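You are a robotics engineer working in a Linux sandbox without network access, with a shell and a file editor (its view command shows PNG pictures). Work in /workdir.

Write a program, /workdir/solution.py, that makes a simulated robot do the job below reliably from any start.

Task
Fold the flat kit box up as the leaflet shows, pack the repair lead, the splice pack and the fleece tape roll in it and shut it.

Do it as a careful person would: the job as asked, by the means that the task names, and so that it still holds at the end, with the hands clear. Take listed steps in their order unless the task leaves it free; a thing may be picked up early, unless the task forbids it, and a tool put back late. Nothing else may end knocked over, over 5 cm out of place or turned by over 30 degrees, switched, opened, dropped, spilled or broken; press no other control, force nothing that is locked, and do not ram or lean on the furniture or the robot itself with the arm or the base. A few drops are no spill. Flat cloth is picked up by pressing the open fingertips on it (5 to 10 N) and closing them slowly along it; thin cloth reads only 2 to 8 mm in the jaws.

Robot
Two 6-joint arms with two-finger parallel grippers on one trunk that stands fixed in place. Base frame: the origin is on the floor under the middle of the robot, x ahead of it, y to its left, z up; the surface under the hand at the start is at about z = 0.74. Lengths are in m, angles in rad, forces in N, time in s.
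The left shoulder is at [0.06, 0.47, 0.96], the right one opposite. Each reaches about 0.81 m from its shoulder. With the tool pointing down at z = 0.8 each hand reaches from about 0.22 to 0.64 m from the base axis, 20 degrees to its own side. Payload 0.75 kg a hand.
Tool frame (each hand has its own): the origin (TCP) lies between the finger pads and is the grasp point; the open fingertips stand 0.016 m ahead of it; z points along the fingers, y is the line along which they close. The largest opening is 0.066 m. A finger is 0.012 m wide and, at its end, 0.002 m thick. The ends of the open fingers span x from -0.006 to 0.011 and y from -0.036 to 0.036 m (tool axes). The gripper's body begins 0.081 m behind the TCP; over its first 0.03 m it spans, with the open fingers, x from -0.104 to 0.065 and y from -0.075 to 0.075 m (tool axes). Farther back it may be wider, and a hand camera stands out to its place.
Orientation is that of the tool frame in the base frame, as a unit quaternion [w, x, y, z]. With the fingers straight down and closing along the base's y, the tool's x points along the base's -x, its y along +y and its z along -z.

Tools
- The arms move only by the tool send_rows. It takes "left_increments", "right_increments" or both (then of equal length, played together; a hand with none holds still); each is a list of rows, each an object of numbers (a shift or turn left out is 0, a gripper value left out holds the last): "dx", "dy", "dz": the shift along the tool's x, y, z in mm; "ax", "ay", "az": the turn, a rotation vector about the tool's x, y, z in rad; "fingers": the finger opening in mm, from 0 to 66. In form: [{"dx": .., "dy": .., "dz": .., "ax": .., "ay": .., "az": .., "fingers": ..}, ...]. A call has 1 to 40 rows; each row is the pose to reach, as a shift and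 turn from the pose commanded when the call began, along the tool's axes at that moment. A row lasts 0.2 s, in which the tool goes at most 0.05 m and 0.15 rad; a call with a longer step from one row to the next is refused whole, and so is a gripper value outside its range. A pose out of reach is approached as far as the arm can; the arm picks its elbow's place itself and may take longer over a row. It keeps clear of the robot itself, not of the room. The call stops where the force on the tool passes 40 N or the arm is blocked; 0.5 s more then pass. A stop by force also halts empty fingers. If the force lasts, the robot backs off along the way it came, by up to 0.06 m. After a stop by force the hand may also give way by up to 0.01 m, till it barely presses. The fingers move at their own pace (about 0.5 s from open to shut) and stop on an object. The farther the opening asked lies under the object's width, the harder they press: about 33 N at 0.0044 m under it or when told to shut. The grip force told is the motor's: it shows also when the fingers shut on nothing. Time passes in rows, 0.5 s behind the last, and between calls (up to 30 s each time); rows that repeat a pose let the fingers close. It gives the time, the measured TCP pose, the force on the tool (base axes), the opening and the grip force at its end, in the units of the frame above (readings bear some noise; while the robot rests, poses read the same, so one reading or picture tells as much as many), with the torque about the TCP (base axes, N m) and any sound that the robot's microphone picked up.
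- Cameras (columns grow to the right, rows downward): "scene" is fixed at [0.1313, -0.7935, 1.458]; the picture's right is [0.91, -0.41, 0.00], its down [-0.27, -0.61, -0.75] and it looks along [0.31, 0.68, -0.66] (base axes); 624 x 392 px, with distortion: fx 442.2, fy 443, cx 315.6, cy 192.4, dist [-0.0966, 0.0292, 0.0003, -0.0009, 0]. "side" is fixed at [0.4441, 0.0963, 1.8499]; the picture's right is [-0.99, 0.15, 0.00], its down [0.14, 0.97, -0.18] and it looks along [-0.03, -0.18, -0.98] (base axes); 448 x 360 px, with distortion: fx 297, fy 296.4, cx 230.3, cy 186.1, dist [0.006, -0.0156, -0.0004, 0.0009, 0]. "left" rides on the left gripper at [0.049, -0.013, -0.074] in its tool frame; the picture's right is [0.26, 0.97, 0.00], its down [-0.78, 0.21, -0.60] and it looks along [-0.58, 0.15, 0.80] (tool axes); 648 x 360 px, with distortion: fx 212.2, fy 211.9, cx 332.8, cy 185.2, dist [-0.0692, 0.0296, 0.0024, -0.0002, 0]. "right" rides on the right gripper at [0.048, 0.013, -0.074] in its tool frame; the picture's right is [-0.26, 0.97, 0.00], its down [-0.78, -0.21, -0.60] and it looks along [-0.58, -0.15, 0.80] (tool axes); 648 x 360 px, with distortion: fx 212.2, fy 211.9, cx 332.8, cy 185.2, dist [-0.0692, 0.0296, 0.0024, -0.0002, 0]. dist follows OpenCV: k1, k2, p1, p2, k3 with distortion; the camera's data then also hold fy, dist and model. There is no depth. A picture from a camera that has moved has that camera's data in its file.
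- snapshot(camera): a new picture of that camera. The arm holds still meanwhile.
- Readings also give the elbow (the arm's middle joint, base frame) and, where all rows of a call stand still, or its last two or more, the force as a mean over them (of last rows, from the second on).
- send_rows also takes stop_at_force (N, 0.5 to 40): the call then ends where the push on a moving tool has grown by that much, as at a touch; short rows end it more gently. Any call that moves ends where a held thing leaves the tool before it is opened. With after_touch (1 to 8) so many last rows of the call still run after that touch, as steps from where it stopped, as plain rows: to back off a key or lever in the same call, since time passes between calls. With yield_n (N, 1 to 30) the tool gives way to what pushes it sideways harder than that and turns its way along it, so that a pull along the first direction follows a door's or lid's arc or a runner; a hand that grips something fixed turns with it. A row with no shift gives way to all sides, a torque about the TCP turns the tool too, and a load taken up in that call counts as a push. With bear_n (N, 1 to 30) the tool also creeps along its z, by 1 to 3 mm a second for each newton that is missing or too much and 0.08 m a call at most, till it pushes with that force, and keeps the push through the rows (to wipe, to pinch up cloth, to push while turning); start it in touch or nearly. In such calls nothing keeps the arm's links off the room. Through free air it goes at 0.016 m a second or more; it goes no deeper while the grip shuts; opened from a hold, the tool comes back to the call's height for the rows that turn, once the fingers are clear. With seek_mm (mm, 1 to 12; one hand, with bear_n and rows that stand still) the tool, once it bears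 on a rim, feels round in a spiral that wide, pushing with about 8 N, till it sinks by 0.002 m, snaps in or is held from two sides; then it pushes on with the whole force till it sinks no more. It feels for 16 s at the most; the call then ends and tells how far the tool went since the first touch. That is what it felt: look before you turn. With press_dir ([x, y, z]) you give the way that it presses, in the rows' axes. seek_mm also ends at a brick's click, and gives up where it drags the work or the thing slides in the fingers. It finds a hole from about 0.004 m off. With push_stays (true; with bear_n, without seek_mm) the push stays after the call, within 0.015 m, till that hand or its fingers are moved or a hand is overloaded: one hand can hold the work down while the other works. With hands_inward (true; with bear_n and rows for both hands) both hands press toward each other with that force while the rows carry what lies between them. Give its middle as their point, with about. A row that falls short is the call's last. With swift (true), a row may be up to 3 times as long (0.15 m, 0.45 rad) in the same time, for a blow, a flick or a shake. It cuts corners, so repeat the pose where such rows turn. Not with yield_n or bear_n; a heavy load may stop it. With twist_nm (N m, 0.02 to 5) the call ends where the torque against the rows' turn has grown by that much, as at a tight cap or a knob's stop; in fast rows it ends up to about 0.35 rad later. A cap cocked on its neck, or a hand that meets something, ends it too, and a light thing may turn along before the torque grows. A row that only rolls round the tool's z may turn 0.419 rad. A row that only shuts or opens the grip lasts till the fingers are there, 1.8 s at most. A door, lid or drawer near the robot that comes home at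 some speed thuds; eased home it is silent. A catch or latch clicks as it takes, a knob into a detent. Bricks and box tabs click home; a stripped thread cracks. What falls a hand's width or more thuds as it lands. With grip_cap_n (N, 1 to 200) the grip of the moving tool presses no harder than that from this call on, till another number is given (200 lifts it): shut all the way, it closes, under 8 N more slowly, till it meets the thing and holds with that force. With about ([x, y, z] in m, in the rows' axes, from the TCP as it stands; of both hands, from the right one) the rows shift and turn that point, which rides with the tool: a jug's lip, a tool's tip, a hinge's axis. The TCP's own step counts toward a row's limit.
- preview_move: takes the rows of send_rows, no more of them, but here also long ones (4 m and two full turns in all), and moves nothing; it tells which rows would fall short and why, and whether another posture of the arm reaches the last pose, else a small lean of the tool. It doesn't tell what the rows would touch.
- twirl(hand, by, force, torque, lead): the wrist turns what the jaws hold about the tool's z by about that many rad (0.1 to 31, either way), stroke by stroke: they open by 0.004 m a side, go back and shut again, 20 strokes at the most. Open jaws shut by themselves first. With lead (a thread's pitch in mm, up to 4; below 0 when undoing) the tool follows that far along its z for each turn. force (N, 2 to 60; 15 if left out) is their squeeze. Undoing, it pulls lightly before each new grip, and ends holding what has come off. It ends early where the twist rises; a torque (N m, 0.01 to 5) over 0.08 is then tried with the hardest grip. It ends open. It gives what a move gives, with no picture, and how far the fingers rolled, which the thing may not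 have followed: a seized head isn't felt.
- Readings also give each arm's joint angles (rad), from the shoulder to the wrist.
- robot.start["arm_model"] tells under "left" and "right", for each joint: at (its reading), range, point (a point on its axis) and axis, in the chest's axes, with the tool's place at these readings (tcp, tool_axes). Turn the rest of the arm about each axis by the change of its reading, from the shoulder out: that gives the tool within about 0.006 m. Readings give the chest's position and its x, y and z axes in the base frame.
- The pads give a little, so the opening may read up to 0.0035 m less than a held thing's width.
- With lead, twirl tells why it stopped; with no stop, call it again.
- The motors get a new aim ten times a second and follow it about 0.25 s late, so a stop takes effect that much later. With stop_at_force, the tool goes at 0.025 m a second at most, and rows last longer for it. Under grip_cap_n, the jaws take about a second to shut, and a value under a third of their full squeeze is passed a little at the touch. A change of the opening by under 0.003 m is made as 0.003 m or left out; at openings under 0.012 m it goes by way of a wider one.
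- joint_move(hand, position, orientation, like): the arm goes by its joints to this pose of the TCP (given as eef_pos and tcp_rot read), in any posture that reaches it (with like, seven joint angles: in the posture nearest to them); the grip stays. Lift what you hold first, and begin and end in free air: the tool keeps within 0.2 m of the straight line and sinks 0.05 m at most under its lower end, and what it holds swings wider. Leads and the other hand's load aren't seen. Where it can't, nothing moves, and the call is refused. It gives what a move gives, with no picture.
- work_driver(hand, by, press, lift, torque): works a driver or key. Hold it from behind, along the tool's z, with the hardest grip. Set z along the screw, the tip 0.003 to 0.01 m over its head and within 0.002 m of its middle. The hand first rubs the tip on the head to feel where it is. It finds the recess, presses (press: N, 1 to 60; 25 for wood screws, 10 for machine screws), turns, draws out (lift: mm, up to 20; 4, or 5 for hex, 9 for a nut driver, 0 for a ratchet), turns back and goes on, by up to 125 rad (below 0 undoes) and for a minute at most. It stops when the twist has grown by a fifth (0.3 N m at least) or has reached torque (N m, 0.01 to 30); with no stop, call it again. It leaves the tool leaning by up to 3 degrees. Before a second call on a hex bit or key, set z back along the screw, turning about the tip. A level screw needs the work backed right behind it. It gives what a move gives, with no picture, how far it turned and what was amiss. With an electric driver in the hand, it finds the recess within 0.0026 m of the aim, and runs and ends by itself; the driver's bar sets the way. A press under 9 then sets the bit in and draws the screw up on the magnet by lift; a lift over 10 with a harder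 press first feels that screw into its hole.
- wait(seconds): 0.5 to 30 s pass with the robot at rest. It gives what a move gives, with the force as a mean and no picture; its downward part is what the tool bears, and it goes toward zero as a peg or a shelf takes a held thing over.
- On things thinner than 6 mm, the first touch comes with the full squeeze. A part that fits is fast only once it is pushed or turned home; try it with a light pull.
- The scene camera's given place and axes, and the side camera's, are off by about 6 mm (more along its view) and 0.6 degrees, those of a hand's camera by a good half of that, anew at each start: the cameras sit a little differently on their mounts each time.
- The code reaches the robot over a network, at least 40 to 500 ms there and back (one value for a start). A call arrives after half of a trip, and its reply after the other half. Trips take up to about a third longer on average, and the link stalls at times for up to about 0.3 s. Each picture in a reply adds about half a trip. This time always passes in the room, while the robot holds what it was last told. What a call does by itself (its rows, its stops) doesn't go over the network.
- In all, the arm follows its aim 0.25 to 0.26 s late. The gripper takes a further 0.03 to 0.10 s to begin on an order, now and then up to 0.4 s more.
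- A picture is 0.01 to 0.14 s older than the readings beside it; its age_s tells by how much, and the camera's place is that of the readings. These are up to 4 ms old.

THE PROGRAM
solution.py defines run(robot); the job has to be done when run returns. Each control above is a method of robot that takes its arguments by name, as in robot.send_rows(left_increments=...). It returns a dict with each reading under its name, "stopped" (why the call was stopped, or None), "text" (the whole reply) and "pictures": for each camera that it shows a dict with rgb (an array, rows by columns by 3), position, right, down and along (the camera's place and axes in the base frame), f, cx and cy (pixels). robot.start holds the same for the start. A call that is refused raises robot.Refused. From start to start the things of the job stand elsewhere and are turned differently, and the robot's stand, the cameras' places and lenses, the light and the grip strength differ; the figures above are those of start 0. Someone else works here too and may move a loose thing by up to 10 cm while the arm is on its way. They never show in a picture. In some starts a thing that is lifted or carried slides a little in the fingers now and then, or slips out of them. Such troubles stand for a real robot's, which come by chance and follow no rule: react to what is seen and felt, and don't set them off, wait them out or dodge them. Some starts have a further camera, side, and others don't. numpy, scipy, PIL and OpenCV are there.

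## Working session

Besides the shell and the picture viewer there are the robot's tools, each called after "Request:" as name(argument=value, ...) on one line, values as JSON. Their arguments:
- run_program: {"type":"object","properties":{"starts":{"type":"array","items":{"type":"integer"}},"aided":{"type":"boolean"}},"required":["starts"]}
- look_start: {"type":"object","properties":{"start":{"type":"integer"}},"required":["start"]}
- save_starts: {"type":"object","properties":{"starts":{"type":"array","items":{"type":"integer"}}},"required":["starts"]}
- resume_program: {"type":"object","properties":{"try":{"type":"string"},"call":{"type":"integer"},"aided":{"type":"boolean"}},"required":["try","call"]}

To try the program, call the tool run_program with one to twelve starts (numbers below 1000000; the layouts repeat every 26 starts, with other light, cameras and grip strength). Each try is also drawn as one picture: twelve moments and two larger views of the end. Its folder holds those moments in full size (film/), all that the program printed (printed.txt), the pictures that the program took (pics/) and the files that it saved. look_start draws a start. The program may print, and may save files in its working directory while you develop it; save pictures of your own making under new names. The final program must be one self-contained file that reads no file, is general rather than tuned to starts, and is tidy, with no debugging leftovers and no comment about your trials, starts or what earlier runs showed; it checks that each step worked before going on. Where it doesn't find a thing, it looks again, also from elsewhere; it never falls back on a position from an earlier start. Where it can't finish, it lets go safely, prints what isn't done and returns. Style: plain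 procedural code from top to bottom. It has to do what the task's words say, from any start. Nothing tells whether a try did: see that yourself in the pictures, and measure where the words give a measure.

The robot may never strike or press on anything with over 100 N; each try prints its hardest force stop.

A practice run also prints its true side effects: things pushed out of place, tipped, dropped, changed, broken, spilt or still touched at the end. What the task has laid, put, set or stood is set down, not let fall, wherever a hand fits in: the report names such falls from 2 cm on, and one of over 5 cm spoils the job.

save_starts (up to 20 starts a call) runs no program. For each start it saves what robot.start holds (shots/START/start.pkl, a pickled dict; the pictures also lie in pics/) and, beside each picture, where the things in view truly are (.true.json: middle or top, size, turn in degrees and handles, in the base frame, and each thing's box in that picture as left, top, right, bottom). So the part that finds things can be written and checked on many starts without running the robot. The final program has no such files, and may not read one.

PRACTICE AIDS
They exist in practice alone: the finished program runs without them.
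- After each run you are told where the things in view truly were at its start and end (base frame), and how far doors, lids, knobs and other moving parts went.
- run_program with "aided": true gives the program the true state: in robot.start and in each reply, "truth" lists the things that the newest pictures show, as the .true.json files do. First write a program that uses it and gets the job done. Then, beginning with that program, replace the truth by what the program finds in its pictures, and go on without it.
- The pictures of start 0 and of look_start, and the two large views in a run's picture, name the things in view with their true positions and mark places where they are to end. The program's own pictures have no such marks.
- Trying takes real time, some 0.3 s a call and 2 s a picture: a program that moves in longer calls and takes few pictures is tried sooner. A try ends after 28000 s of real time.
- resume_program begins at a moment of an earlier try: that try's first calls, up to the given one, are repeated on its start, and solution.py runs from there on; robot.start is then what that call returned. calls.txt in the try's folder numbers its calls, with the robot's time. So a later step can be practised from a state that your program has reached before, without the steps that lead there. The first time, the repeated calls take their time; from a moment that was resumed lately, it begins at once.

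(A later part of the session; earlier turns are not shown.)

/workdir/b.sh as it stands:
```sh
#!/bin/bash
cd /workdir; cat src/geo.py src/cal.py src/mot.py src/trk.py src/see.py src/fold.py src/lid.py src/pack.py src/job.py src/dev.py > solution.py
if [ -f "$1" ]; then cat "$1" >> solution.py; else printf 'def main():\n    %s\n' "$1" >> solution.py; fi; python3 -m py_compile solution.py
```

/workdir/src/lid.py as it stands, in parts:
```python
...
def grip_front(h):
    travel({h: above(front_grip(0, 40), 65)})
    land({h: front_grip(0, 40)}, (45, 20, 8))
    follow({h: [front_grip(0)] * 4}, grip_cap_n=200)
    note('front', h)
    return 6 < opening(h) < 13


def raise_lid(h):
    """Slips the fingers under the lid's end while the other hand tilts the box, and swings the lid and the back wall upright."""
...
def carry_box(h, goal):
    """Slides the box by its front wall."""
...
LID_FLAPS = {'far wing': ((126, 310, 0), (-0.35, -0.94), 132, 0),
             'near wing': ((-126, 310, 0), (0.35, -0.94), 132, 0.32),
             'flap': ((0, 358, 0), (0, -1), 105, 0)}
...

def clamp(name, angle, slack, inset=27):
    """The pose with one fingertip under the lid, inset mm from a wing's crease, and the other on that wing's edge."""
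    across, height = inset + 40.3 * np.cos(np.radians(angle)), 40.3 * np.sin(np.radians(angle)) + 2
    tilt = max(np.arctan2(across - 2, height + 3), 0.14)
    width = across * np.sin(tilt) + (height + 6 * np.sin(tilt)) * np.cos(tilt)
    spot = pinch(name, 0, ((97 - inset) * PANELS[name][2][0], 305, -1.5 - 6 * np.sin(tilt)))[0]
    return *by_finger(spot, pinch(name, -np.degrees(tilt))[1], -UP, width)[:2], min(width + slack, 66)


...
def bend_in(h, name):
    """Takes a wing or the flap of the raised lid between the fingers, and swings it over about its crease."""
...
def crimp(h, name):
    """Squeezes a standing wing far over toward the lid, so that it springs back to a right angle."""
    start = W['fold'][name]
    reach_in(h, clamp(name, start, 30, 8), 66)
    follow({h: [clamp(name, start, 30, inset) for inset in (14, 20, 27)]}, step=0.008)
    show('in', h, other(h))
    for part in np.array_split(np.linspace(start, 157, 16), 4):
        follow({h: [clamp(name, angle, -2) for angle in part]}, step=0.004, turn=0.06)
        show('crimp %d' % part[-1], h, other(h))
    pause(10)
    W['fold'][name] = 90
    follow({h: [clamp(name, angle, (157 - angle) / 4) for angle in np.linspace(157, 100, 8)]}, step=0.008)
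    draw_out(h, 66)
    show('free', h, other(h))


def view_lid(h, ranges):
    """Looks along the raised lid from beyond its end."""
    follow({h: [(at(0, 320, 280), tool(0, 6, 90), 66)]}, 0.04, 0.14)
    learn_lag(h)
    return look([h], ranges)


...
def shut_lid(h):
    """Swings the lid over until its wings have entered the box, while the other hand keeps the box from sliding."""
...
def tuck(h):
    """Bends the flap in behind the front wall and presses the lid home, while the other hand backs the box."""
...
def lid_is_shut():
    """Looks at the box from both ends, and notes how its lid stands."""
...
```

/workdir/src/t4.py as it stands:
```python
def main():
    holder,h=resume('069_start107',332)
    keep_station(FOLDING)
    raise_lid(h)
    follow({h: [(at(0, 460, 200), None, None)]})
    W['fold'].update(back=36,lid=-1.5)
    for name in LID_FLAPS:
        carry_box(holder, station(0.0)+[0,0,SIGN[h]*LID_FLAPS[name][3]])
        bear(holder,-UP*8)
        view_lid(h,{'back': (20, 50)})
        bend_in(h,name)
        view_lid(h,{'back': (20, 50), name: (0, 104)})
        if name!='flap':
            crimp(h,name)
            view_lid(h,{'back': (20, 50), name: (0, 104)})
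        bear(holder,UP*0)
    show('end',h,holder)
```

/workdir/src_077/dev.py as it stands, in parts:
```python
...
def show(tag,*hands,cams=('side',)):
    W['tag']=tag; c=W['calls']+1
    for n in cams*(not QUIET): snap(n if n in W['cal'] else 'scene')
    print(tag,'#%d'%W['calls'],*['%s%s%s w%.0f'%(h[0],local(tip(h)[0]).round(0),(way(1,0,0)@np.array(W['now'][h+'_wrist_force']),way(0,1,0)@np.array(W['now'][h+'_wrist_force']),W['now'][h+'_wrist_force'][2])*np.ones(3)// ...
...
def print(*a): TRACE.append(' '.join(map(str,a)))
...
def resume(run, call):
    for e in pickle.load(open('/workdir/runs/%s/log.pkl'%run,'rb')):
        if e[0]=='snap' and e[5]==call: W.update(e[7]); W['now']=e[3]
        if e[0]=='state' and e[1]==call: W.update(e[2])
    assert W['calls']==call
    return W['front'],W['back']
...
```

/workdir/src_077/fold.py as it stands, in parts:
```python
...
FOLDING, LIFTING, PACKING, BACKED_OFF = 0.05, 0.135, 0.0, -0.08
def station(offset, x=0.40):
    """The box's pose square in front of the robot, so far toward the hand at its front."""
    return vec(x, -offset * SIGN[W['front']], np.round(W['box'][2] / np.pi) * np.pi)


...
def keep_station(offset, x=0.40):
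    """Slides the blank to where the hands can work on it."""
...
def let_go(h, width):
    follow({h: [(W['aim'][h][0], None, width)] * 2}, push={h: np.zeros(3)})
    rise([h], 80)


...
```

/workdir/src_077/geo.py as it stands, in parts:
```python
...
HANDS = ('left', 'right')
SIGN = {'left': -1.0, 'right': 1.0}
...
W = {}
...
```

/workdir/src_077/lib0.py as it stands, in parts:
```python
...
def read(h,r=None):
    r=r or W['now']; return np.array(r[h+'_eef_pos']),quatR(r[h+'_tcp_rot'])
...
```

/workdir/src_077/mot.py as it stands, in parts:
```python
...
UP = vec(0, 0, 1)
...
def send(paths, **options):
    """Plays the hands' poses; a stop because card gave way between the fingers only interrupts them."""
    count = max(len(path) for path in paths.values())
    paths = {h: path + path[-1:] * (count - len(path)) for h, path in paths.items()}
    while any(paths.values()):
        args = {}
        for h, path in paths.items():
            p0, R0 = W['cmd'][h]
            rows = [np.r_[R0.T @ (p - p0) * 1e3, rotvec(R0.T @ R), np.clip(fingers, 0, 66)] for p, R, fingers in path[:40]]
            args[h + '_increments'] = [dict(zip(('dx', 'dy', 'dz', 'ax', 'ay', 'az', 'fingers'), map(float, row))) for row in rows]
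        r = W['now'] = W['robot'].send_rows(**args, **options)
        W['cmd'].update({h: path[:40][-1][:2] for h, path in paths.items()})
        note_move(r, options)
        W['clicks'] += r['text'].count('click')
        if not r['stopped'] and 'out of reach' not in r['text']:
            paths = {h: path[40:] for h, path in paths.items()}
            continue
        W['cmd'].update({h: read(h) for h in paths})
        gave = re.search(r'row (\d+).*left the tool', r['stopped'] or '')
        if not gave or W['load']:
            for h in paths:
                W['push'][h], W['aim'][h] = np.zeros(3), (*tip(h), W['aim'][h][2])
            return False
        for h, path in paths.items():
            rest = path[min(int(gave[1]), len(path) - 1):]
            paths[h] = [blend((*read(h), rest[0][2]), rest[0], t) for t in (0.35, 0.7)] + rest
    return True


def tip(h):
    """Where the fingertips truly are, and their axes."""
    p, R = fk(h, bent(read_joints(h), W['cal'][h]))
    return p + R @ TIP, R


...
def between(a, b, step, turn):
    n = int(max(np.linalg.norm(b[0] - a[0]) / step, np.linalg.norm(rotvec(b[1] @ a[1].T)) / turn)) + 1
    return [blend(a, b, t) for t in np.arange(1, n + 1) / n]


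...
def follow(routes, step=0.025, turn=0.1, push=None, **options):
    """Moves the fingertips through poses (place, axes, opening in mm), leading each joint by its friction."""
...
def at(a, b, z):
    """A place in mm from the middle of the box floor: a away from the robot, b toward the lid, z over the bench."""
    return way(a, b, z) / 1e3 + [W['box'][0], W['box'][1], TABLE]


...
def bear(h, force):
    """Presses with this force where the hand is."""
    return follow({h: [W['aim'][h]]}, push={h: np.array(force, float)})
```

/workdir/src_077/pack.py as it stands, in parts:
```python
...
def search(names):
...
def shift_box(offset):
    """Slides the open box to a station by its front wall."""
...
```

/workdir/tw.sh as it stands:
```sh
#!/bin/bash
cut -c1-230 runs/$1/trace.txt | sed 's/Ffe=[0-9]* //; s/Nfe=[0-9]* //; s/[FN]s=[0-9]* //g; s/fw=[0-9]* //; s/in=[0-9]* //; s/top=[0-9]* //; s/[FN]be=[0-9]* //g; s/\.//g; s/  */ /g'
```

```bash
cd /workdir && python3 - <<'E'
import glob
exec(''.join(open('/workdir/src/%s.py'%n).read() for n in 'geo cal mot'.split()))
n=0
for d in sorted(glob.glob('runs/0[4-7]*_*/log.pkl')):
    try: L=[e for e in pickle.load(open(d,'rb')) if e[0]=='move']
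    except Exception: continue
    for a,b in zip(L,L[1:]):
        r=b[2]
        if r['stopped'] or 'out of reach' in r['text']:
            for h in HANDS:
                gap=1e3*np.linalg.norm(a[1][h][0]-read(h,a[2])[0])
                if np.allclose(a[1][h][0],b[1][h][0]) and gap>9 and (not r['stopped'] or a[2][h+'_wrist_force'][2]>12):
                    n+=1
                    if n<22: print(d[5:17],b[4],h,(r['stopped'] or ' '*17+'reach')[17:52],'gap %.0f'%gap,a[2][h+'_wrist_force'],r[h+'_wrist_force'],'moved %.1f'%(1e3*np.linalg.norm(read(h,r)[0]-read(h,a[2])[0])))
print(n)
E
```

```text
045_start0/l 574 left (right hand): the force on the tool gap 46 [4.2, -2.2, 18.1] [-3.7, 4.3, 3.5] moved 4.6
049_start0/l 628 left  (right hand): the force on the too gap 20 [10.8, -3.7, 12.5] [4.1, -4.0, 1.0] moved 10.0
053_start0/l 435 right (left hand): the held thing left th gap 13 [-0.4, -4.7, 13.8] [2.4, 4.6, -0.9] moved 0.7
054_start10/ 120 left (right hand): the force on the tool gap 65 [9.4, -19.1, 21.1] [-9.3, 19.6, 1.7] moved 0.9
054_start10/ 183 left reach gap 64 [1.3, -8.5, 25.5] [1.1, -6.5, 25.7] moved 0.9
054_start10/ 184 left reach gap 64 [1.1, -6.5, 25.7] [-0.1, -6.8, 24.2] moved 0.1
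054_start10/ 246 right (left hand): the force on the tool  gap 65 [2.0, -1.5, 18.9] [1.1, 1.1, 2.1] moved 1.5
054_start10/ 248 right reach gap 74 [0.8, 0.2, 0.9] [5.0, -3.3, -2.0] moved 18.2
054_start10/ 280 right reach gap 60 [4.2, 16.1, 22.8] [0.5, 14.2, 23.3] moved 3.5
054_start10/ 281 right reach gap 61 [0.5, 14.2, 23.3] [-0.2, 12.9, 23.0] moved 0.1
054_start10/ 302 right (left hand): the force on the tool  gap 55 [2.4, 4.8, 23.8] [-2.0, -1.2, 4.5] moved 1.1
054_start17/ 107 right  (left hand): the force on the tool gap 63 [9.1, 10.4, 22.7] [12.1, 16.9, 0.1] moved 5.1
054_start17/ 109 right reach gap 75 [13.6, 15.9, -0.3] [14.3, 8.1, -5.7] moved 15.3
054_start17/ 136 right  (left hand): the force on the tool gap 68 [6.1, 8.9, 22.7] [14.7, 14.5, 2.0] moved 10.2
054_start17/ 174 right (left hand): the force on the tool  gap 60 [1.3, 2.6, 22.7] [10.8, 12.3, -1.6] moved 1.6
054_start17/ 176 right reach gap 66 [12.4, 13.2, 0.0] [13.9, 9.9, -1.8] moved 10.3
054_start17/ 217 right reach gap 57 [-0.1, 6.1, 23.3] [0.8, 8.3, 22.5] moved 1.0
054_start17/ 218 right reach gap 57 [0.8, 8.3, 22.5] [1.2, 8.3, 23.0] moved 0.1
054_start17/ 277 left reach gap 31 [-7.9, 11.8, 0.8] [-0.6, 14.8, -3.2] moved 20.2
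054_start17/ 347 left reach gap 57 [2.2, -11.4, 22.7] [0.3, -9.6, 22.4] moved 2.8
054_start17/ 348 left reach gap 57 [0.3, -9.6, 22.4] [-1.1, -8.5, 22.1] moved 0.1
62
```

```bash
cd /workdir && python3 - <<'E'
s=open('src/mot.py').read()
a=s.index("        W['cmd'].update({h: read(h) for h in paths})\n"); b=s.index("        for h, path in paths.items():\n            rest")
s=s[:a]+'''        meant, halted = dict(W['cmd']), HANDS if r['stopped'] else paths
        W['cmd'].update({h: read(h) for h in halted})
        gave = re.search(r'row (\\d+).*left the tool', r['stopped'] or '')
        if not gave or W['load']:
            W['push'].update({h: np.zeros(3) for h in halted})
            W['aim'].update({h: (*tip(h), W['aim'][h][2]) for h in paths})
            return False
        for h in HANDS:
            if h not in paths and W['push'][h].any():
                send({h: between((*read(h), W['aim'][h][2]), (*meant[h], W['aim'][h][2]), 0.03, 0.1)})
'''+s[b:]
s=s.replace('''a stop because card gave way between the fingers only interrupts them."""''','''a stop because card gave way between the fingers only interrupts them and the other hand's push."""''')
open('src/mot.py','w').write(s)
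s=open('src/lid.py').read()
s=s.replace("inset=27)","inset=35)").replace("np.arctan2(across - 2, height + 3), 0.14)","np.arctan2(across - 3, height + 3), 0.26)").replace("for inset in (14, 20, 27)","for inset in (17, 26, 35)")
open('src/lid.py','w').write(s)
E
./b.sh src/t4.py
```

```text
(no output)
```

Request:
resume_program(try="069_start107", call=332, aided=true)

```text
start 107: the program ran to its end; ended at 760 s after 126 calls; force stops 0; side effects: kit box front is still touched; kit box inner is still touched; picture: runs/082_start107/film.png
truly, at the start (base frame, m): flat kit box middle [0.447, 0.177, 0.741], turned 166.0 degrees; repair lead middle [0.337, 0.4, 0.75], turned 61.0 degrees; flat kit box inside top [0.447, 0.175, 0.743], turned 166.0 degrees; splice pack middle [0.569, 0.456, 0.751], turned 167.0 degrees; fleece tape roll middle [0.436, -0.308, 0.749], turned 92.0 degrees; flat kit box right lid wing middle [0.275, -0.038, 0.741], turned to 0.0 degrees (shut 90.0, open 0.0); flat kit box right back ear middle [0.296, 0.085, 0.741], turned to 0.0 degrees (shut 90.0, open 0.0); flat kit box right front ear middle [0.355, 0.33, 0.741], turned to -0.0 degrees (shut 90.0, open 0.0); flat kit box lid middle [0.389, -0.063, 0.741], turned to 0.0 degrees (shut 90.0, open 0.0); flat kit box back wall middle [0.417, 0.054, 0.741], turned to -0.0 degrees (shut 90.0, open 0.0); flat kit box inner wall middle [0.49, 0.352, 0.741], turned to 0.0 degrees (shut 90.0, open 0.0); flat kit box lid flap middle [0.361, -0.175, 0.741], turned to 0.0 degrees (shut 90.0, open 0.0); flat kit box wall top middle [0.483, 0.325, 0.741], turned to -0.0 degrees (shut 90.0, open 0.0); flat kit box right side middle [0.325, 0.206, 0.741], turned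 to 0.0 degrees (shut 90.0, open 0.0); flat kit box front wall middle [0.477, 0.299, 0.741], turned to -0.0 degrees (shut 90.0, open 0.0); flat kit box left lid wing middle [0.501, -0.093, 0.741], turned to 0.0 degrees (shut 90.0, open 0.0)
truly, at the end (base frame, m): flat kit box middle [0.398, -0.001, 0.742], turned -180.0 degrees; repair lead middle [0.359, 0.46, 0.75], turned 1.0 degrees; flat kit box inside top [0.398, -0.002, 0.744], turned -180.0 degrees; splice pack middle [0.569, 0.456, 0.751], turned 167.0 degrees; fleece tape roll middle [0.441, -0.419, 0.749], turned 69.0 degrees; flat kit box inner wall middle [0.397, 0.094, 0.768], turned to 96.6 degrees (shut 90.0, open 0.0); flat kit box front wall middle [0.397, 0.101, 0.767], turned to 89.7 degrees (shut 90.0, open 0.0); flat kit box wall top middle [0.397, 0.097, 0.791], turned to 84.0 degrees (shut 90.0, open 0.0); flat kit box left side middle [0.499, 0.0, 0.766], turned to 90.1 degrees (shut 90.0, open 0.0); flat kit box right side middle [0.296, -0.001, 0.766], turned to 89.7 degrees (shut 90.0, open 0.0); flat kit box lid flap middle [0.399, -0.31, 0.883], turned to 60.5 degrees (shut 90.0, open 0.0); flat kit box left back ear middle [0.473, -0.096, 0.766], turned to 96.2 degrees (shut 90.0, open 0.0); flat kit box right back ear middle [0.323, -0.099, 0.766], turned to 90.7 degrees (shut 90.0, open 0.0); flat kit box back wall middle [0.398, -0.123, 0.754], turned to 31.3 degrees (shut 90.0, open 0.0); flat kit box lid middle [0.398, -0.227, 0.815], turned to -1.0 degrees (shut 90.0, open 0.0); flat kit box left lid wing middle [0.493, -0.22, 0.833], turned to 96.7 degrees (shut 90.0, open 0.0)
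truly, parts that move: flat kit box right lid wing turns from 90 (shut) to 0 (open) degrees: 0 at the start, 0 to 130.7 on the way, 77.3 at the end; flat kit box right back ear turns from 90 (shut) to 0 (open) degrees: 0 at the start, 0 to 91 on the way, 90.7 at the end; flat kit box right front ear turns from 90 (shut) to 0 (open) degrees: -0 at the start, -0 to 89.9 on the way, 89.6 at the end; flat kit box lid turns from 90 (shut) to 0 (open) degrees: 0 at the start, -5.1 to 14.2 on the way, -1 at the end; flat kit box back wall turns from 90 (shut) to 0 (open) degrees: -0 at the start, -0 to 37.6 on the way, 31.3 at the end; flat kit box inner wall turns from 90 (shut) to 0 (open) degrees: 0 at the start, 0 to 100.5 on the way, 96.6 at the end; flat kit box lid flap turns from 90 (shut) to 0 (open) degrees: 0 at the start, -1.3 to 103.3 on the way, 60.5 at the end; flat kit box wall top turns from 90 (shut) to 0 (open) degrees: -0 at the start, -0 to 84 on the way, 84 at the end
```

```bash
cd /workdir && ./tw.sh 082_start107 | tail -n +7
```

```text
fit #368 q061 399 2 1799 d2 2 -01 ba 36/36
pinch #372 r[125 269 120][-4 -1 -1] w2 l[ 2 -96 15][ 0 -3 12] w8 bw=36 flap=1 lid=-1 |397 0 742 -180 t0
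swing #374 r[ 77 260 141][15 -6 -8] w2 l[ 1 -96 15][ 0 -1 13] w8 Flw=130 bw=37 flap=1 lid=-5 |395 -1 744 180 t2
free #378 r[111 304 215][-1 -1 -8] w30 l[ 1 -95 15][-1 1 13] w8 Flw=77 bw=37 lid=-1 |395 -1 741 180 t0
fit #380 q069 398 2 1795 d3 3 -05 ba 37/37 fawi 77/77
in #384 r[ 82 256 131][15 -1 -8] w66 l[ 1 -95 15][ 0 0 12] w8 Flw=77 bw=36 lid=-1 |395 -1 741 180 t0
crimp 93 #386 r[ 76 255 134][ 2 -2 -10] w55 l[ 1 -95 15][ 0 0 13] w8 Flw=96 bw=37 lid=-2 |395 -1 742 180 t1
crimp 114 #390 r[ 73 255 133][-4 -1 -7] w42 l[ 1 -95 15][-3 -3 11] w8 Flw=119 bw=38 lid=-3 |396 -1 742 -179 t0
crimp 135 #392 r[ 67 257 128][10 -1 -2] w29 l[ 1 -95 15][-2 -1 11] w8 Flw=139 bw=37 lid=-2 |395 -1 741 -180 t0
crimp 157 #396 r[ 65 262 123][ 2 -2 4] w16 l[ 1 -95 15][ 2 3 15] w8 Flw=161 bw=37 lid=-2 |395 -1 742 -180 t0
free #400 r[100 323 169][-16 -3 1] w66 l[ 0 -95 14][-1 -2 12] w8 Flw=97 bw=37 lid=-2 |395 -1 741 -180 t0
fit #402 q070 399 2 1797 d4 3 -03 ba 36/37 fawi 97/97
fit #407 q071 400 -2 1982 d2 1 02 ba 36/36
pinch #411 r[-125 272 122][10 1 -5] w2 l[ 2 -98 14][ 3 4 14] w8 bw=35 lid=-2 |397 -3 743 -162 t1
swing #413 r[-77 260 139][-13 -4 -1] w2 l[ 1 -97 15][ 1 3 13] w8 Flw=97 Nlw=130 lid=-2 |398 -3 743 -161 t1
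free #417 r[-110 303 212][ 1 0 -8] w30 l[ 1 -98 15][ 1 1 13] w8 Nlw=77 bw=34 lid=-1 |398 -3 742 -161 t0
fit #419 q075 399 -2 1984 d1 1 -06 ba 34/34 newi 78/77
in #423 r[-81 263 129][-9 -5 6] w66 l[ 2 -98 15][ 1 1 13] w8 Flw=97 Nlw=77 lid=-1 |397 -3 741 -161 t0
crimp 93 #427 r[-75 263 130][ 8 5 -5] w57 l[ 2 -98 15][ 3 4 15] w8 Flw=97 Nlw=83 |397 -2 741 -161 t0
crimp 114 #429 r[-69 264 129][ 8 5 -6] w46 l[ 1 -98 15][ 2 5 14] w8 Flw=97 Nlw=102 bw=34 lid=-1 |397 -3 741 -161 t0
crimp 135 #431 r[-65 268 122][-10 -2 8] w41 l[ 1 -98 15][-2 -6 12] w8 Flw=97 Nlw=111 bw=28 lid=4 |397 -2 741 -161 t0
crimp 157 #433 r[-64 270 118][-10 -1 8] w41 l[ 1 -98 15][-2 -7 12] w8 Flw=97 Nlw=112 bw=26 lid=5 |397 -2 741 -161 t0
free #437 r[-100 332 158][-1 -2 -8] w66 l[ 1 -99 14][-1 -3 13] w8 Nlw=77 bw=32 |397 -2 741 -161 t0
 resync [ 0 -13 25 0 -13 0] #438 w660 g0 F11
fit #439 q073 399 -1 1985 d2 1 -05 ba 32/32 newi 78/77
 resync [ 3 -9 13 0 -12 0] #443 w660 g0 F15
fit #444 q074 399 0 1801 d1 0 01 ba 32/32
pinch #448 r[ 5 318 140][-13 -2 2] w2 l[ 3 -98 15][-2 -1 13] w8 Flw=97 Nlw=77 flap=-1 lid=-1 |398 0 742 -179 t0
swing #450 r[ 3 295 143][-9 10 1] w2 l[ 2 -99 14][-2 -1 13] w8 Flw=97 Nlw=77 flap=103 |398 0 741 -179 t0
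free #454 r[ 2 302 225][ 0 0 -8] w30 l[ 2 -99 14][-1 0 13] w8 Flw=97 Nlw=77 flap=61 |397 0 741 180 t0
fit #456 q083 400 1 1797 d3 1 -03 ba 31/31 fl 57/61
end #458 r[ -0 318 283][ 1 0 -8] w66 l[ 1 -97 15][ 8 6 -8] w8 Flw=97 bw=31 flap=60 lid=-1 |398 -1 742 -180 t0
```

```bash
cd /workdir && cp src/lid.py src/lid_crimp.py && cat > src/t5.py <<'E'
def main():
    holder,h=resume('069_start107',332)
    LID_FLAPS.update({'far wing':((129,314,0),(-0.29,-0.96),155,0),'near wing':((-129,314,0),(0.29,-0.96),155,0.32)})
    keep_station(FOLDING)
    raise_lid(h)
    follow({h: [(at(0, 460, 200), None, None)]})
    W['fold'].update(back=36,lid=-1.5)
    for name in LID_FLAPS:
        carry_box(holder, station(0.0)+[0,0,SIGN[h]*LID_FLAPS[name][3]])
        bear(holder,-UP*8)
        view_lid(h,{'back': (20, 50), 'flap': (-30,10)})
        bend_in(h,name)
        view_lid(h,{'back': (20, 50), name: (0, 104)})
        bear(holder,UP*0)
    show('end',h,holder)
E
./b.sh src/t5.py
```

```text
(no output)
```

Request:
resume_program(try="069_start107", call=332, aided=true)

```text
start 107: the program ran to its end; ended at 685 s after 84 calls; force stops 0; side effects: kit box front is still touched; kit box inner is still touched; picture: runs/083_start107/film.png
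truly, at the start (base frame, m): flat kit box middle [0.447, 0.177, 0.741], turned 166.0 degrees; repair lead middle [0.337, 0.4, 0.75], turned 61.0 degrees; flat kit box inside top [0.447, 0.175, 0.743], turned 166.0 degrees; splice pack middle [0.569, 0.456, 0.751], turned 167.0 degrees; fleece tape roll middle [0.436, -0.308, 0.749], turned 92.0 degrees; flat kit box right lid wing middle [0.275, -0.038, 0.741], turned to 0.0 degrees (shut 90.0, open 0.0); flat kit box right back ear middle [0.296, 0.085, 0.741], turned to 0.0 degrees (shut 90.0, open 0.0); flat kit box right front ear middle [0.355, 0.33, 0.741], turned to -0.0 degrees (shut 90.0, open 0.0); flat kit box lid middle [0.389, -0.063, 0.741], turned to 0.0 degrees (shut 90.0, open 0.0); flat kit box back wall middle [0.417, 0.054, 0.741], turned to -0.0 degrees (shut 90.0, open 0.0); flat kit box inner wall middle [0.49, 0.352, 0.741], turned to 0.0 degrees (shut 90.0, open 0.0); flat kit box lid flap middle [0.361, -0.175, 0.741], turned to 0.0 degrees (shut 90.0, open 0.0); flat kit box wall top middle [0.483, 0.325, 0.741], turned to -0.0 degrees (shut 90.0, open 0.0); flat kit box right side middle [0.325, 0.206, 0.741], turned to 0.0 degrees (shut 90.0, open 0.0); flat kit box front wall middle [0.477, 0.299, 0.741], turned to -0.0 degrees (shut 90.0, open 0.0); flat kit box left lid wing middle [0.501, -0.093, 0.741], turned to 0.0 degrees (shut 90.0, open 0.0)
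truly, at the end (base frame, m): flat kit box middle [0.398, 0.0, 0.743], turned -180.0 degrees; repair lead middle [0.359, 0.46, 0.75], turned 1.0 degrees; flat kit box inside top [0.398, -0.002, 0.745], turned -180.0 degrees; splice pack middle [0.569, 0.456, 0.751], turned 167.0 degrees; fleece tape roll middle [0.441, -0.419, 0.749], turned 69.0 degrees; flat kit box inner wall middle [0.398, 0.095, 0.769], turned to 97.3 degrees (shut 90.0, open 0.0); flat kit box front wall middle [0.398, 0.101, 0.768], turned to 89.6 degrees (shut 90.0, open 0.0); flat kit box wall top middle [0.398, 0.098, 0.792], turned to 83.2 degrees (shut 90.0, open 0.0); flat kit box left side middle [0.5, 0.0, 0.767], turned to 90.1 degrees (shut 90.0, open 0.0); flat kit box right side middle [0.296, -0.001, 0.767], turned to 89.8 degrees (shut 90.0, open 0.0); flat kit box lid flap middle [0.399, -0.316, 0.874], turned to 60.4 degrees (shut 90.0, open 0.0); flat kit box left back ear middle [0.473, -0.095, 0.767], turned to 96.3 degrees (shut 90.0, open 0.0); flat kit box right back ear middle [0.324, -0.099, 0.766], turned to 90.8 degrees (shut 90.0, open 0.0); flat kit box back wall middle [0.399, -0.123, 0.754], turned to 29.2 degrees (shut 90.0, open 0.0); flat kit box lid middle [0.399, -0.23, 0.81], turned to -1.4 degrees (shut 90.0, open 0.0); flat kit box left lid wing middle [0.498, -0.223, 0.829], turned to 84.2 degrees (shut 90.0, open 0.0)
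truly, parts that move: flat kit box right lid wing turns from 90 (shut) to 0 (open) degrees: 0 at the start, -0.6 to 146.4 on the way, 87.2 at the end; flat kit box right back ear turns from 90 (shut) to 0 (open) degrees: 0 at the start, 0 to 91 on the way, 90.8 at the end; flat kit box right front ear turns from 90 (shut) to 0 (open) degrees: -0 at the start, -0 to 89.9 on the way, 89.6 at the end; flat kit box lid turns from 90 (shut) to 0 (open) degrees: 0 at the start, -4.6 to 14.4 on the way, -1.4 at the end; flat kit box back wall turns from 90 (shut) to 0 (open) degrees: -0 at the start, -0 to 90.6 on the way, 29.2 at the end; flat kit box inner wall turns from 90 (shut) to 0 (open) degrees: 0 at the start, 0 to 100.3 on the way, 97.3 at the end; flat kit box lid flap turns from 90 (shut) to 0 (open) degrees: 0 at the start, -14.8 to 103.1 on the way, 60.4 at the end; flat kit box wall top turns from 90 (shut) to 0 (open) degrees: -0 at the start, -0 to 83.3 on the way, 83.2 at the end
```

```bash
cd /workdir && ./tw.sh 083_start107 | tail -n +7
```

```text
fit #368 q064 400 4 1797 d3 3 -03 ba 36/36 fl 5/1
pinch #372 r[127 275 121][-1 -2 -3] w2 l[ 0 -97 13][-3 -3 12] w8 bw=35 flap=1 lid=-1 |397 1 743 -180 t1
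 JOINT q5 077 q6 308 q2 083 call 373
 call 373 right hand out of reach, approached as far as the arm can: row 30 (row 30: joint 6 at its end (1 is at the shoulder); short by 0012 m and 007 rad)
swing #374 r[ 73 265 140][14 -3 -8] w2 l[ -0 -96 13][-3 -2 14] w8 Flw=141 bw=36 flap=-13 lid=-5 |396 1 744 180 t2
 JOINT q5 077 q6 314 q2 045 call 376
 call 376 right hand out of reach, approached as far as the arm can: row 1 (row 1: joint 6 at its end (1 is at the shoulder); short by 0008 m and 0052 rad)
 JOINT q5 079 q6 303 q2 030 call 377
free #378 r[ 53 319 209][12 -2 -4] w30 l[ -1 -94 13][-1 -1 12] w8 Flw=84 bw=32 lid=-4 |396 0 741 180 t0
 resync [ 2 -19 0 -12 -3 0] #379 w660 g0 F13
fit #380 q066 399 3 1795 d3 3 -05 ba 30/32 fawi 84/84
fit #385 q072 399 1 1985 d0 2 -05 ba 31/32 fl 3/1
pinch #389 r[-130 285 107][ 8 3 -10] w2 l[ 3 -96 13][ 0 -1 12] w8 bw=32 lid=-3 |399 -1 742 -161 t0
swing #391 r[-66 281 120][-15 -7 0] w3 l[ 2 -96 13][ 0 1 14] w8 Flw=84 Nlw=146 flap=-15 lid=-4 |399 -1 744 -161 t1
free #395 r[-94 327 198][ 0 -1 -8] w30 l[ 2 -96 13][ 0 1 14] w8 Nlw=87 bw=30 flap=-2 lid=-2 |398 -2 741 -162 t0
fit #397 q073 401 0 1981 d3 2 01 ba 30/30 newi 87/87
fit #402 q073 402 -0 1805 d4 1 05 ba 30/30 fl 2/-1
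pinch #406 r[ 1 326 124][-2 2 5] w2 l[ 1 -98 13][ 5 6 12] w8 Flw=84 Nlw=87 flap=2 lid=-2 |398 -1 741 -180 t0
swing #408 r[ 2 303 132][-12 12 2] w2 l[ 0 -98 13][ 4 5 11] w8 Flw=84 Nlw=87 flap=103 |399 0 741 -179 t0
free #412 r[ 1 315 213][ 1 0 -9] w30 l[ -0 -99 13][ 1 2 12] w8 Flw=84 Nlw=87 flap=60 lid=-1 |398 0 741 -180 t0
fit #414 q084 401 0 1801 d3 0 01 ba 29/29 fl 57/60
end #416 r[ 2 319 283][ 2 -1 -7] w66 l[ 0 -98 15][ 6 6 -10] w8 Flw=84 bw=29 flap=60 lid=-1 |398 0 743 -180 t0
```

```bash
cd /workdir && tail -n 2 runs/082_start107/calls.txt | cut -c1-150; cat > src/t6.py <<'E'
def main():
    holder,h=resume('082_start107',458)
    let_go(holder,36)
    shift_box(PACKING)
    grip_front(holder)
    shut_lid(h)
    tuck(holder)
    print(lid_is_shut())
E
./b.sh src/t6.py
```

```text
457 759.6 s send_rows
458 759.6 s snapshot
```

Request:
resume_program(try="082_start107", call=458, aided=true)

```text
start 107: the program ran to its end; ended at 847 s after 60 calls; force stops 2, the hardest at 40 N; side effects: none; picture: runs/084_start107/film.png
truly, at the start (base frame, m): flat kit box middle [0.447, 0.177, 0.741], turned 166.0 degrees; repair lead middle [0.337, 0.4, 0.75], turned 61.0 degrees; flat kit box inside top [0.447, 0.175, 0.743], turned 166.0 degrees; splice pack middle [0.569, 0.456, 0.751], turned 167.0 degrees; fleece tape roll middle [0.436, -0.308, 0.749], turned 92.0 degrees; flat kit box right lid wing middle [0.275, -0.038, 0.741], turned to 0.0 degrees (shut 90.0, open 0.0); flat kit box right back ear middle [0.296, 0.085, 0.741], turned to 0.0 degrees (shut 90.0, open 0.0); flat kit box right front ear middle [0.355, 0.33, 0.741], turned to -0.0 degrees (shut 90.0, open 0.0); flat kit box lid middle [0.389, -0.063, 0.741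], turned to 0.0 degrees (shut 90.0, open 0.0); flat kit box back wall middle [0.417, 0.054, 0.741], turned to -0.0 degrees (shut 90.0, open 0.0); flat kit box inner wall middle [0.49, 0.352, 0.741], turned to 0.0 degrees (shut 90.0, open 0.0); flat kit box lid flap middle [0.361, -0.175, 0.741], turned to 0.0 degrees (shut 90.0, open 0.0); flat kit box wall top middle [0.483, 0.325, 0.741], turned to -0.0 degrees (shut 90.0, open 0.0); flat kit box right side middle [0.325, 0.206, 0.741], turned to 0.0 degrees (shut 90.0, open 0.0); flat kit box front wall middle [0.477, 0.299, 0.741], turned to -0.0 degrees (shut 90.0, open 0.0); flat kit box left lid wing middle [0.501, -0.093, 0.741], turned to 0.0 degrees (shut 90.0, open 0.0)
truly, at the end (base frame, m): flat kit box middle [0.415, 0.04, 0.741], turned 179.0 degrees; repair lead middle [0.359, 0.46, 0.75], turned 1.0 degrees; flat kit box inside top [0.415, 0.039, 0.743], turned 179.0 degrees; splice pack middle [0.569, 0.456, 0.751], turned 167.0 degrees; fleece tape roll middle [0.441, -0.419, 0.749], turned 69.0 degrees; flat kit box lid flap middle [0.412, -0.173, 0.961], turned to 65.1 degrees (shut 90.0, open 0.0); flat kit box lid middle [0.412, -0.141, 0.86], turned to 19.8 degrees (shut 90.0, open 0.0); flat kit box right lid wing middle [0.31, -0.125, 0.871], turned to 73.9 degrees (shut 90.0, open 0.0); flat kit box wall top middle [0.416, 0.139, 0.79], turned to 83.3 degrees (shut 90.0, open 0.0); flat kit box left lid wing middle [0.507, -0.127, 0.872], turned to 96.6 degrees (shut 90.0, open 0.0); flat kit box front wall middle [0.416, 0.142, 0.766], turned to 89.4 degrees (shut 90.0, open 0.0); flat kit box inner wall middle [0.416, 0.135, 0.767], turned to 95.8 degrees (shut 90.0, open 0.0); flat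 kit box back wall middle [0.413, -0.079, 0.758], turned to 42.9 degrees (shut 90.0, open 0.0); flat kit box right back ear middle [0.339, -0.056, 0.766], turned to 90.9 degrees (shut 90.0, open 0.0); flat kit box left back ear middle [0.488, -0.056, 0.765], turned to 96.4 degrees (shut 90.0, open 0.0); flat kit box right side middle [0.313, 0.042, 0.766], turned to 88.9 degrees (shut 90.0, open 0.0)
truly, parts that move: flat kit box right lid wing turns from 90 (shut) to 0 (open) degrees: 0 at the start, 0 to 130.7 on the way, 73.9 at the end; flat kit box right back ear turns from 90 (shut) to 0 (open) degrees: 0 at the start, 0 to 91.1 on the way, 90.9 at the end; flat kit box right front ear turns from 90 (shut) to 0 (open) degrees: -0 at the start, -0 to 90.9 on the way, 89.6 at the end; flat kit box lid turns from 90 (shut) to 0 (open) degrees: 0 at the start, -5.1 to 42 on the way, 19.8 at the end; flat kit box back wall turns from 90 (shut) to 0 (open) degrees: -0 at the start, -0 to 91.1 on the way, 42.9 at the end; flat kit box inner wall turns from 90 (shut) to 0 (open) degrees: 0 at the start, 0 to 100.5 on the way, 95.8 at the end; flat kit box lid flap turns from 90 (shut) to 0 (open) degrees: 0 at the start, -1.3 to 112.1 on the way, 65.1 at the end; flat kit box wall top turns from 90 (shut) to 0 (open) degrees: -0 at the start, -0 to 84 on the way, 83.3 at the end
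```

```bash
cd /workdir && ./tw.sh 084_start107
```

```text
fit #463 q075 400 -0 1799 d2 1 -01 ba 33/31? li -4/-1
 front #469 w85 g27 F10
60 #473 r[ 9 29 184][-10 9 1] w49 l[ 1 -99 13][-5 -4 6] w8 Flw=97 Nlw=77 bw=91 flap=60 lid=29 |398 -1 742 -180 t1
stop #475 r[ 8 27 183][-7 7 3] w49 l[ -3 -102 45][1 1 4] w0 Flw=97 Nlw=77 bw=91 flap=60 lid=30 |398 -5 744 179 t1
lid 38 #477 r[ 8 16 168][-8 8 3] w49 Flw=97 Nlw=77 bw=91 flap=60 lid=38 |398 -4 741 179 t0
lid 44 #479 r[ 10 9 158][-10 11 7] w49 Flw=97 Nlw=76 bw=91 flap=60 lid=42 |399 -3 741 179 t0
lid 50 #481 r[ 15 4 158][-10 18 16] w49 Flw=97 Nlw=74 bw=91 flap=60 lid=42 |404 1 741 179 t0
lid 56 #483 r[ 21 1 157][-12 24 23] w49 Flw=97 Nlw=74 bw=91 flap=60 lid=42 |410 4 741 180 t0
 call 484 stopped in row 2 (right hand): force at 40 N 
lid 62 #485 r[ 26 -1 159][ 7 -6 2] w49 Flw=97 Nlw=74 bw=91 flap=60 lid=41 |415 7 741 -179 t0
 call 486 stopped in row 9 (right hand): force at 40 N 
lid 68 #487 r[ 28 -1 157][ 3 -3 1] w49 Flw=97 Nlw=74 bw=91 flap=60 lid=42 |417 9 741 -179 t0
on #490 l[ -2 -90 89][1 1 5] w60 Flw=97 Nlw=74 bw=91 flap=111 lid=42 |417 6 741 -177 t0
stop #493 r[ 9 107 38][-10 7 5] w60 Nlw=74 bw=89 flap=82 lid=38 |417 10 741 -178 t0
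tuck #495 l[ -2 -72 99][-11 -12 1] w43 Nlw=74 bw=85 flap=79 lid=37 |415 9 741 -178 t0
tuck #497 l[ -4 -74 90][11 11 -5] w40 Flw=97 Nlw=74 bw=62 lid=23 |415 27 742 179 t0
tuck #499 l[ -6 -69 90][12 9 -5] w37 Flw=97 Nlw=74 bw=62 lid=23 |415 28 741 179 t0
tuck #501 l[ -8 -65 88][1 1 4] w34 Flw=97 Nlw=74 bw=62 lid=23 |415 28 741 179 t0
tuck #503 l[ -7 -67 81][0 0 5] w31 Flw=97 Nlw=74 bw=62 lid=23 |415 28 741 179 t0
tuck #505 l[ -6 -60 79][-10 -7 3] w28 Flw=97 Nlw=74 bw=62 lid=24 |415 28 741 179 t0
tuck #507 l[ -6 -62 72][-10 -10 3] w25 Flw=97 Nlw=74 bw=62 lid=24 |415 28 741 179 t0
off #509 l[ -4 -86 69][-11 -12 2] w60 Flw=97 Nlw=74 bw=62 lid=24 |415 28 741 179 t0
home #511 l[ -8 -88 46][-10 -9 7] w60 Flw=97 Nlw=74 bw=62 lid=24 |415 30 741 179 t0
free #515 l[ -6 -87 125][-1 0 -7] w60 Flw=97 Nlw=74 bw=50 flap=65 lid=21 |415 37 741 179 t0
fit #518 q100 414 -1 1798 d-1 -41 08 ba 87/43 li 89/20
 spot #518 repair 014 [550 102] 344 d [ 191 -358] z750 t0
 spot #518 fleece 011 [516 104] 0 d [ 75 523] z749 t0
True
```

```bash
cd /workdir; sed -i "s/082_start107',458/083_start107',416/" src/t6.py && ./b.sh src/t6.py
```

```text
(no output)
```

Request:
resume_program(try="083_start107", call=416, aided=true)

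```text
start 107: the program ran to its end; ended at 771 s after 60 calls; force stops 2, the hardest at 40 N; side effects: none; picture: runs/085_start107/film.png
truly, at the start (base frame, m): flat kit box middle [0.447, 0.177, 0.741], turned 166.0 degrees; repair lead middle [0.337, 0.4, 0.75], turned 61.0 degrees; flat kit box inside top [0.447, 0.175, 0.743], turned 166.0 degrees; splice pack middle [0.569, 0.456, 0.751], turned 167.0 degrees; fleece tape roll middle [0.436, -0.308, 0.749], turned 92.0 degrees; flat kit box right lid wing middle [0.275, -0.038, 0.741], turned to 0.0 degrees (shut 90.0, open 0.0); flat kit box right back ear middle [0.296, 0.085, 0.741], turned to 0.0 degrees (shut 90.0, open 0.0); flat kit box right front ear middle [0.355, 0.33, 0.741], turned to -0.0 degrees (shut 90.0, open 0.0); flat kit box lid middle [0.389, -0.063, 0.741], turned to 0.0 degrees (shut 90.0, open 0.0); flat kit box back wall middle [0.417, 0.054, 0.741], turned to -0.0 degrees (shut 90.0, open 0.0); flat kit box inner wall middle [0.49, 0.352, 0.741], turned to 0.0 degrees (shut 90.0, open 0.0); flat kit box lid flap middle [0.361, -0.175, 0.741], turned to 0.0 degrees (shut 90.0, open 0.0); flat kit box wall top middle [0.483, 0.325, 0.741], turned to -0.0 degrees (shut 90.0, open 0.0); flat kit box right side middle [0.325, 0.206, 0.741], turned to 0.0 degrees (shut 90.0, open 0.0); flat kit box front wall middle [0.477, 0.299, 0.741], turned to -0.0 degrees (shut 90.0, open 0.0); flat kit box left lid wing middle [0.501, -0.093, 0.741], turned to 0.0 degrees (shut 90.0, open 0.0)
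truly, at the end (base frame, m): flat kit box middle [0.414, 0.04, 0.741], turned 179.0 degrees; repair lead middle [0.359, 0.46, 0.75], turned 1.0 degrees; flat kit box inside top [0.414, 0.039, 0.743], turned 179.0 degrees; splice pack middle [0.569, 0.456, 0.751], turned 167.0 degrees; fleece tape roll middle [0.441, -0.419, 0.749], turned 69.0 degrees; flat kit box lid flap middle [0.412, -0.171, 0.961], turned to 66.7 degrees (shut 90.0, open 0.0); flat kit box lid middle [0.412, -0.14, 0.86], turned to 19.8 degrees (shut 90.0, open 0.0); flat kit box right lid wing middle [0.314, -0.124, 0.872], turned to 87.1 degrees (shut 90.0, open 0.0); flat kit box wall top middle [0.415, 0.139, 0.79], turned to 82.6 degrees (shut 90.0, open 0.0); flat kit box left lid wing middle [0.513, -0.126, 0.872], turned to 77.0 degrees (shut 90.0, open 0.0); flat kit box front wall middle [0.415, 0.142, 0.766], turned to 89.5 degrees (shut 90.0, open 0.0); flat kit box inner wall middle [0.414, 0.135, 0.767], turned to 96.5 degrees (shut 90.0, open 0.0); flat kit box back wall middle [0.412, -0.079, 0.758], turned to 43.1 degrees (shut 90.0, open 0.0); flat kit box right back ear middle [0.338, -0.057, 0.766], turned to 90.8 degrees (shut 90.0, open 0.0); flat kit box left back ear middle [0.488, -0.055, 0.766], turned to 96.4 degrees (shut 90.0, open 0.0); flat kit box right side middle [0.312, 0.041, 0.766], turned to 89.7 degrees (shut 90.0, open 0.0)
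truly, parts that move: flat kit box right lid wing turns from 90 (shut) to 0 (open) degrees: 0 at the start, -0.6 to 146.4 on the way, 87.1 at the end; flat kit box right back ear turns from 90 (shut) to 0 (open) degrees: 0 at the start, 0 to 91 on the way, 90.8 at the end; flat kit box right front ear turns from 90 (shut) to 0 (open) degrees: -0 at the start, -0 to 90.1 on the way, 89.6 at the end; flat kit box lid turns from 90 (shut) to 0 (open) degrees: 0 at the start, -4.6 to 41.9 on the way, 19.8 at the end; flat kit box back wall turns from 90 (shut) to 0 (open) degrees: -0 at the start, -0 to 91.3 on the way, 43.1 at the end; flat kit box inner wall turns from 90 (shut) to 0 (open) degrees: 0 at the start, 0 to 100.3 on the way, 96.5 at the end; flat kit box lid flap turns from 90 (shut) to 0 (open) degrees: 0 at the start, -14.8 to 119 on the way, 66.7 at the end; flat kit box wall top turns from 90 (shut) to 0 (open) degrees: -0 at the start, -0 to 83.4 on the way, 82.6 at the end
```

```bash
cd /workdir && ./tw.sh 085_start107 | sed -n '1,11p;22,30p'
```

```text
fit #421 q075 400 1 1800 d2 1 00 ba 30/29? li -2/-2
 front #427 w85 g26 F10
60 #431 r[ 7 30 181][-8 8 1] w49 l[ 1 -99 14][-3 -4 6] w8 Flw=84 Nlw=87 bw=91 flap=60 lid=29 |398 1 742 -180 t0
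stop #433 r[ 6 28 181][-7 7 2] w49 l[ 1 -103 45][1 0 3] w0 Flw=84 Nlw=87 bw=91 flap=60 lid=30 |399 -3 743 179 t1
lid 38 #435 r[ 6 16 165][-9 9 3] w49 Flw=84 Nlw=87 bw=91 flap=60 lid=38 |399 -2 741 179 t0
lid 44 #437 r[ 7 9 157][-10 11 9] w49 Flw=83 Nlw=87 bw=91 flap=60 lid=41 |401 0 741 179 t0
lid 50 #439 r[ 12 5 156][-11 17 16] w50 Flw=79 Nlw=87 bw=91 flap=60 lid=42 |404 3 741 179 t0
lid 56 #441 r[ 18 1 156][-12 23 23] w50 Flw=78 Nlw=87 bw=91 flap=60 lid=42 |410 6 741 179 t0
 call 442 stopped in row 2 (right hand): force at 40 N 
lid 62 #443 r[ 21 -0 156][ 6 -6 1] w49 Flw=78 Nlw=87 bw=91 flap=60 lid=41 |413 9 741 -180 t0
 call 444 stopped in row 9 (right hand): force at 40 N 
off #467 l[ -4 -84 70][-11 -12 1] w60 Nlw=87 bw=62 lid=23 |414 29 741 179 t0
home #469 l[ -6 -87 46][-10 -9 5] w60 Nlw=87 bw=62 lid=23 |414 30 741 179 t0
free #473 l[ -6 -84 123][ 0 1 -8] w60 Flw=77 Nlw=87 bw=51 flap=67 lid=21 |414 37 741 179 t0
fit #476 q100 415 1 1811 d1 -39 21 ba 87/43 li 89/20
 spot #476 repair 013 [535 71] 118 d [ 176 -389] z750 t0
 spot #476 fleece 012 [523 103] 0 d [ 82 522] z749 t0
True
```

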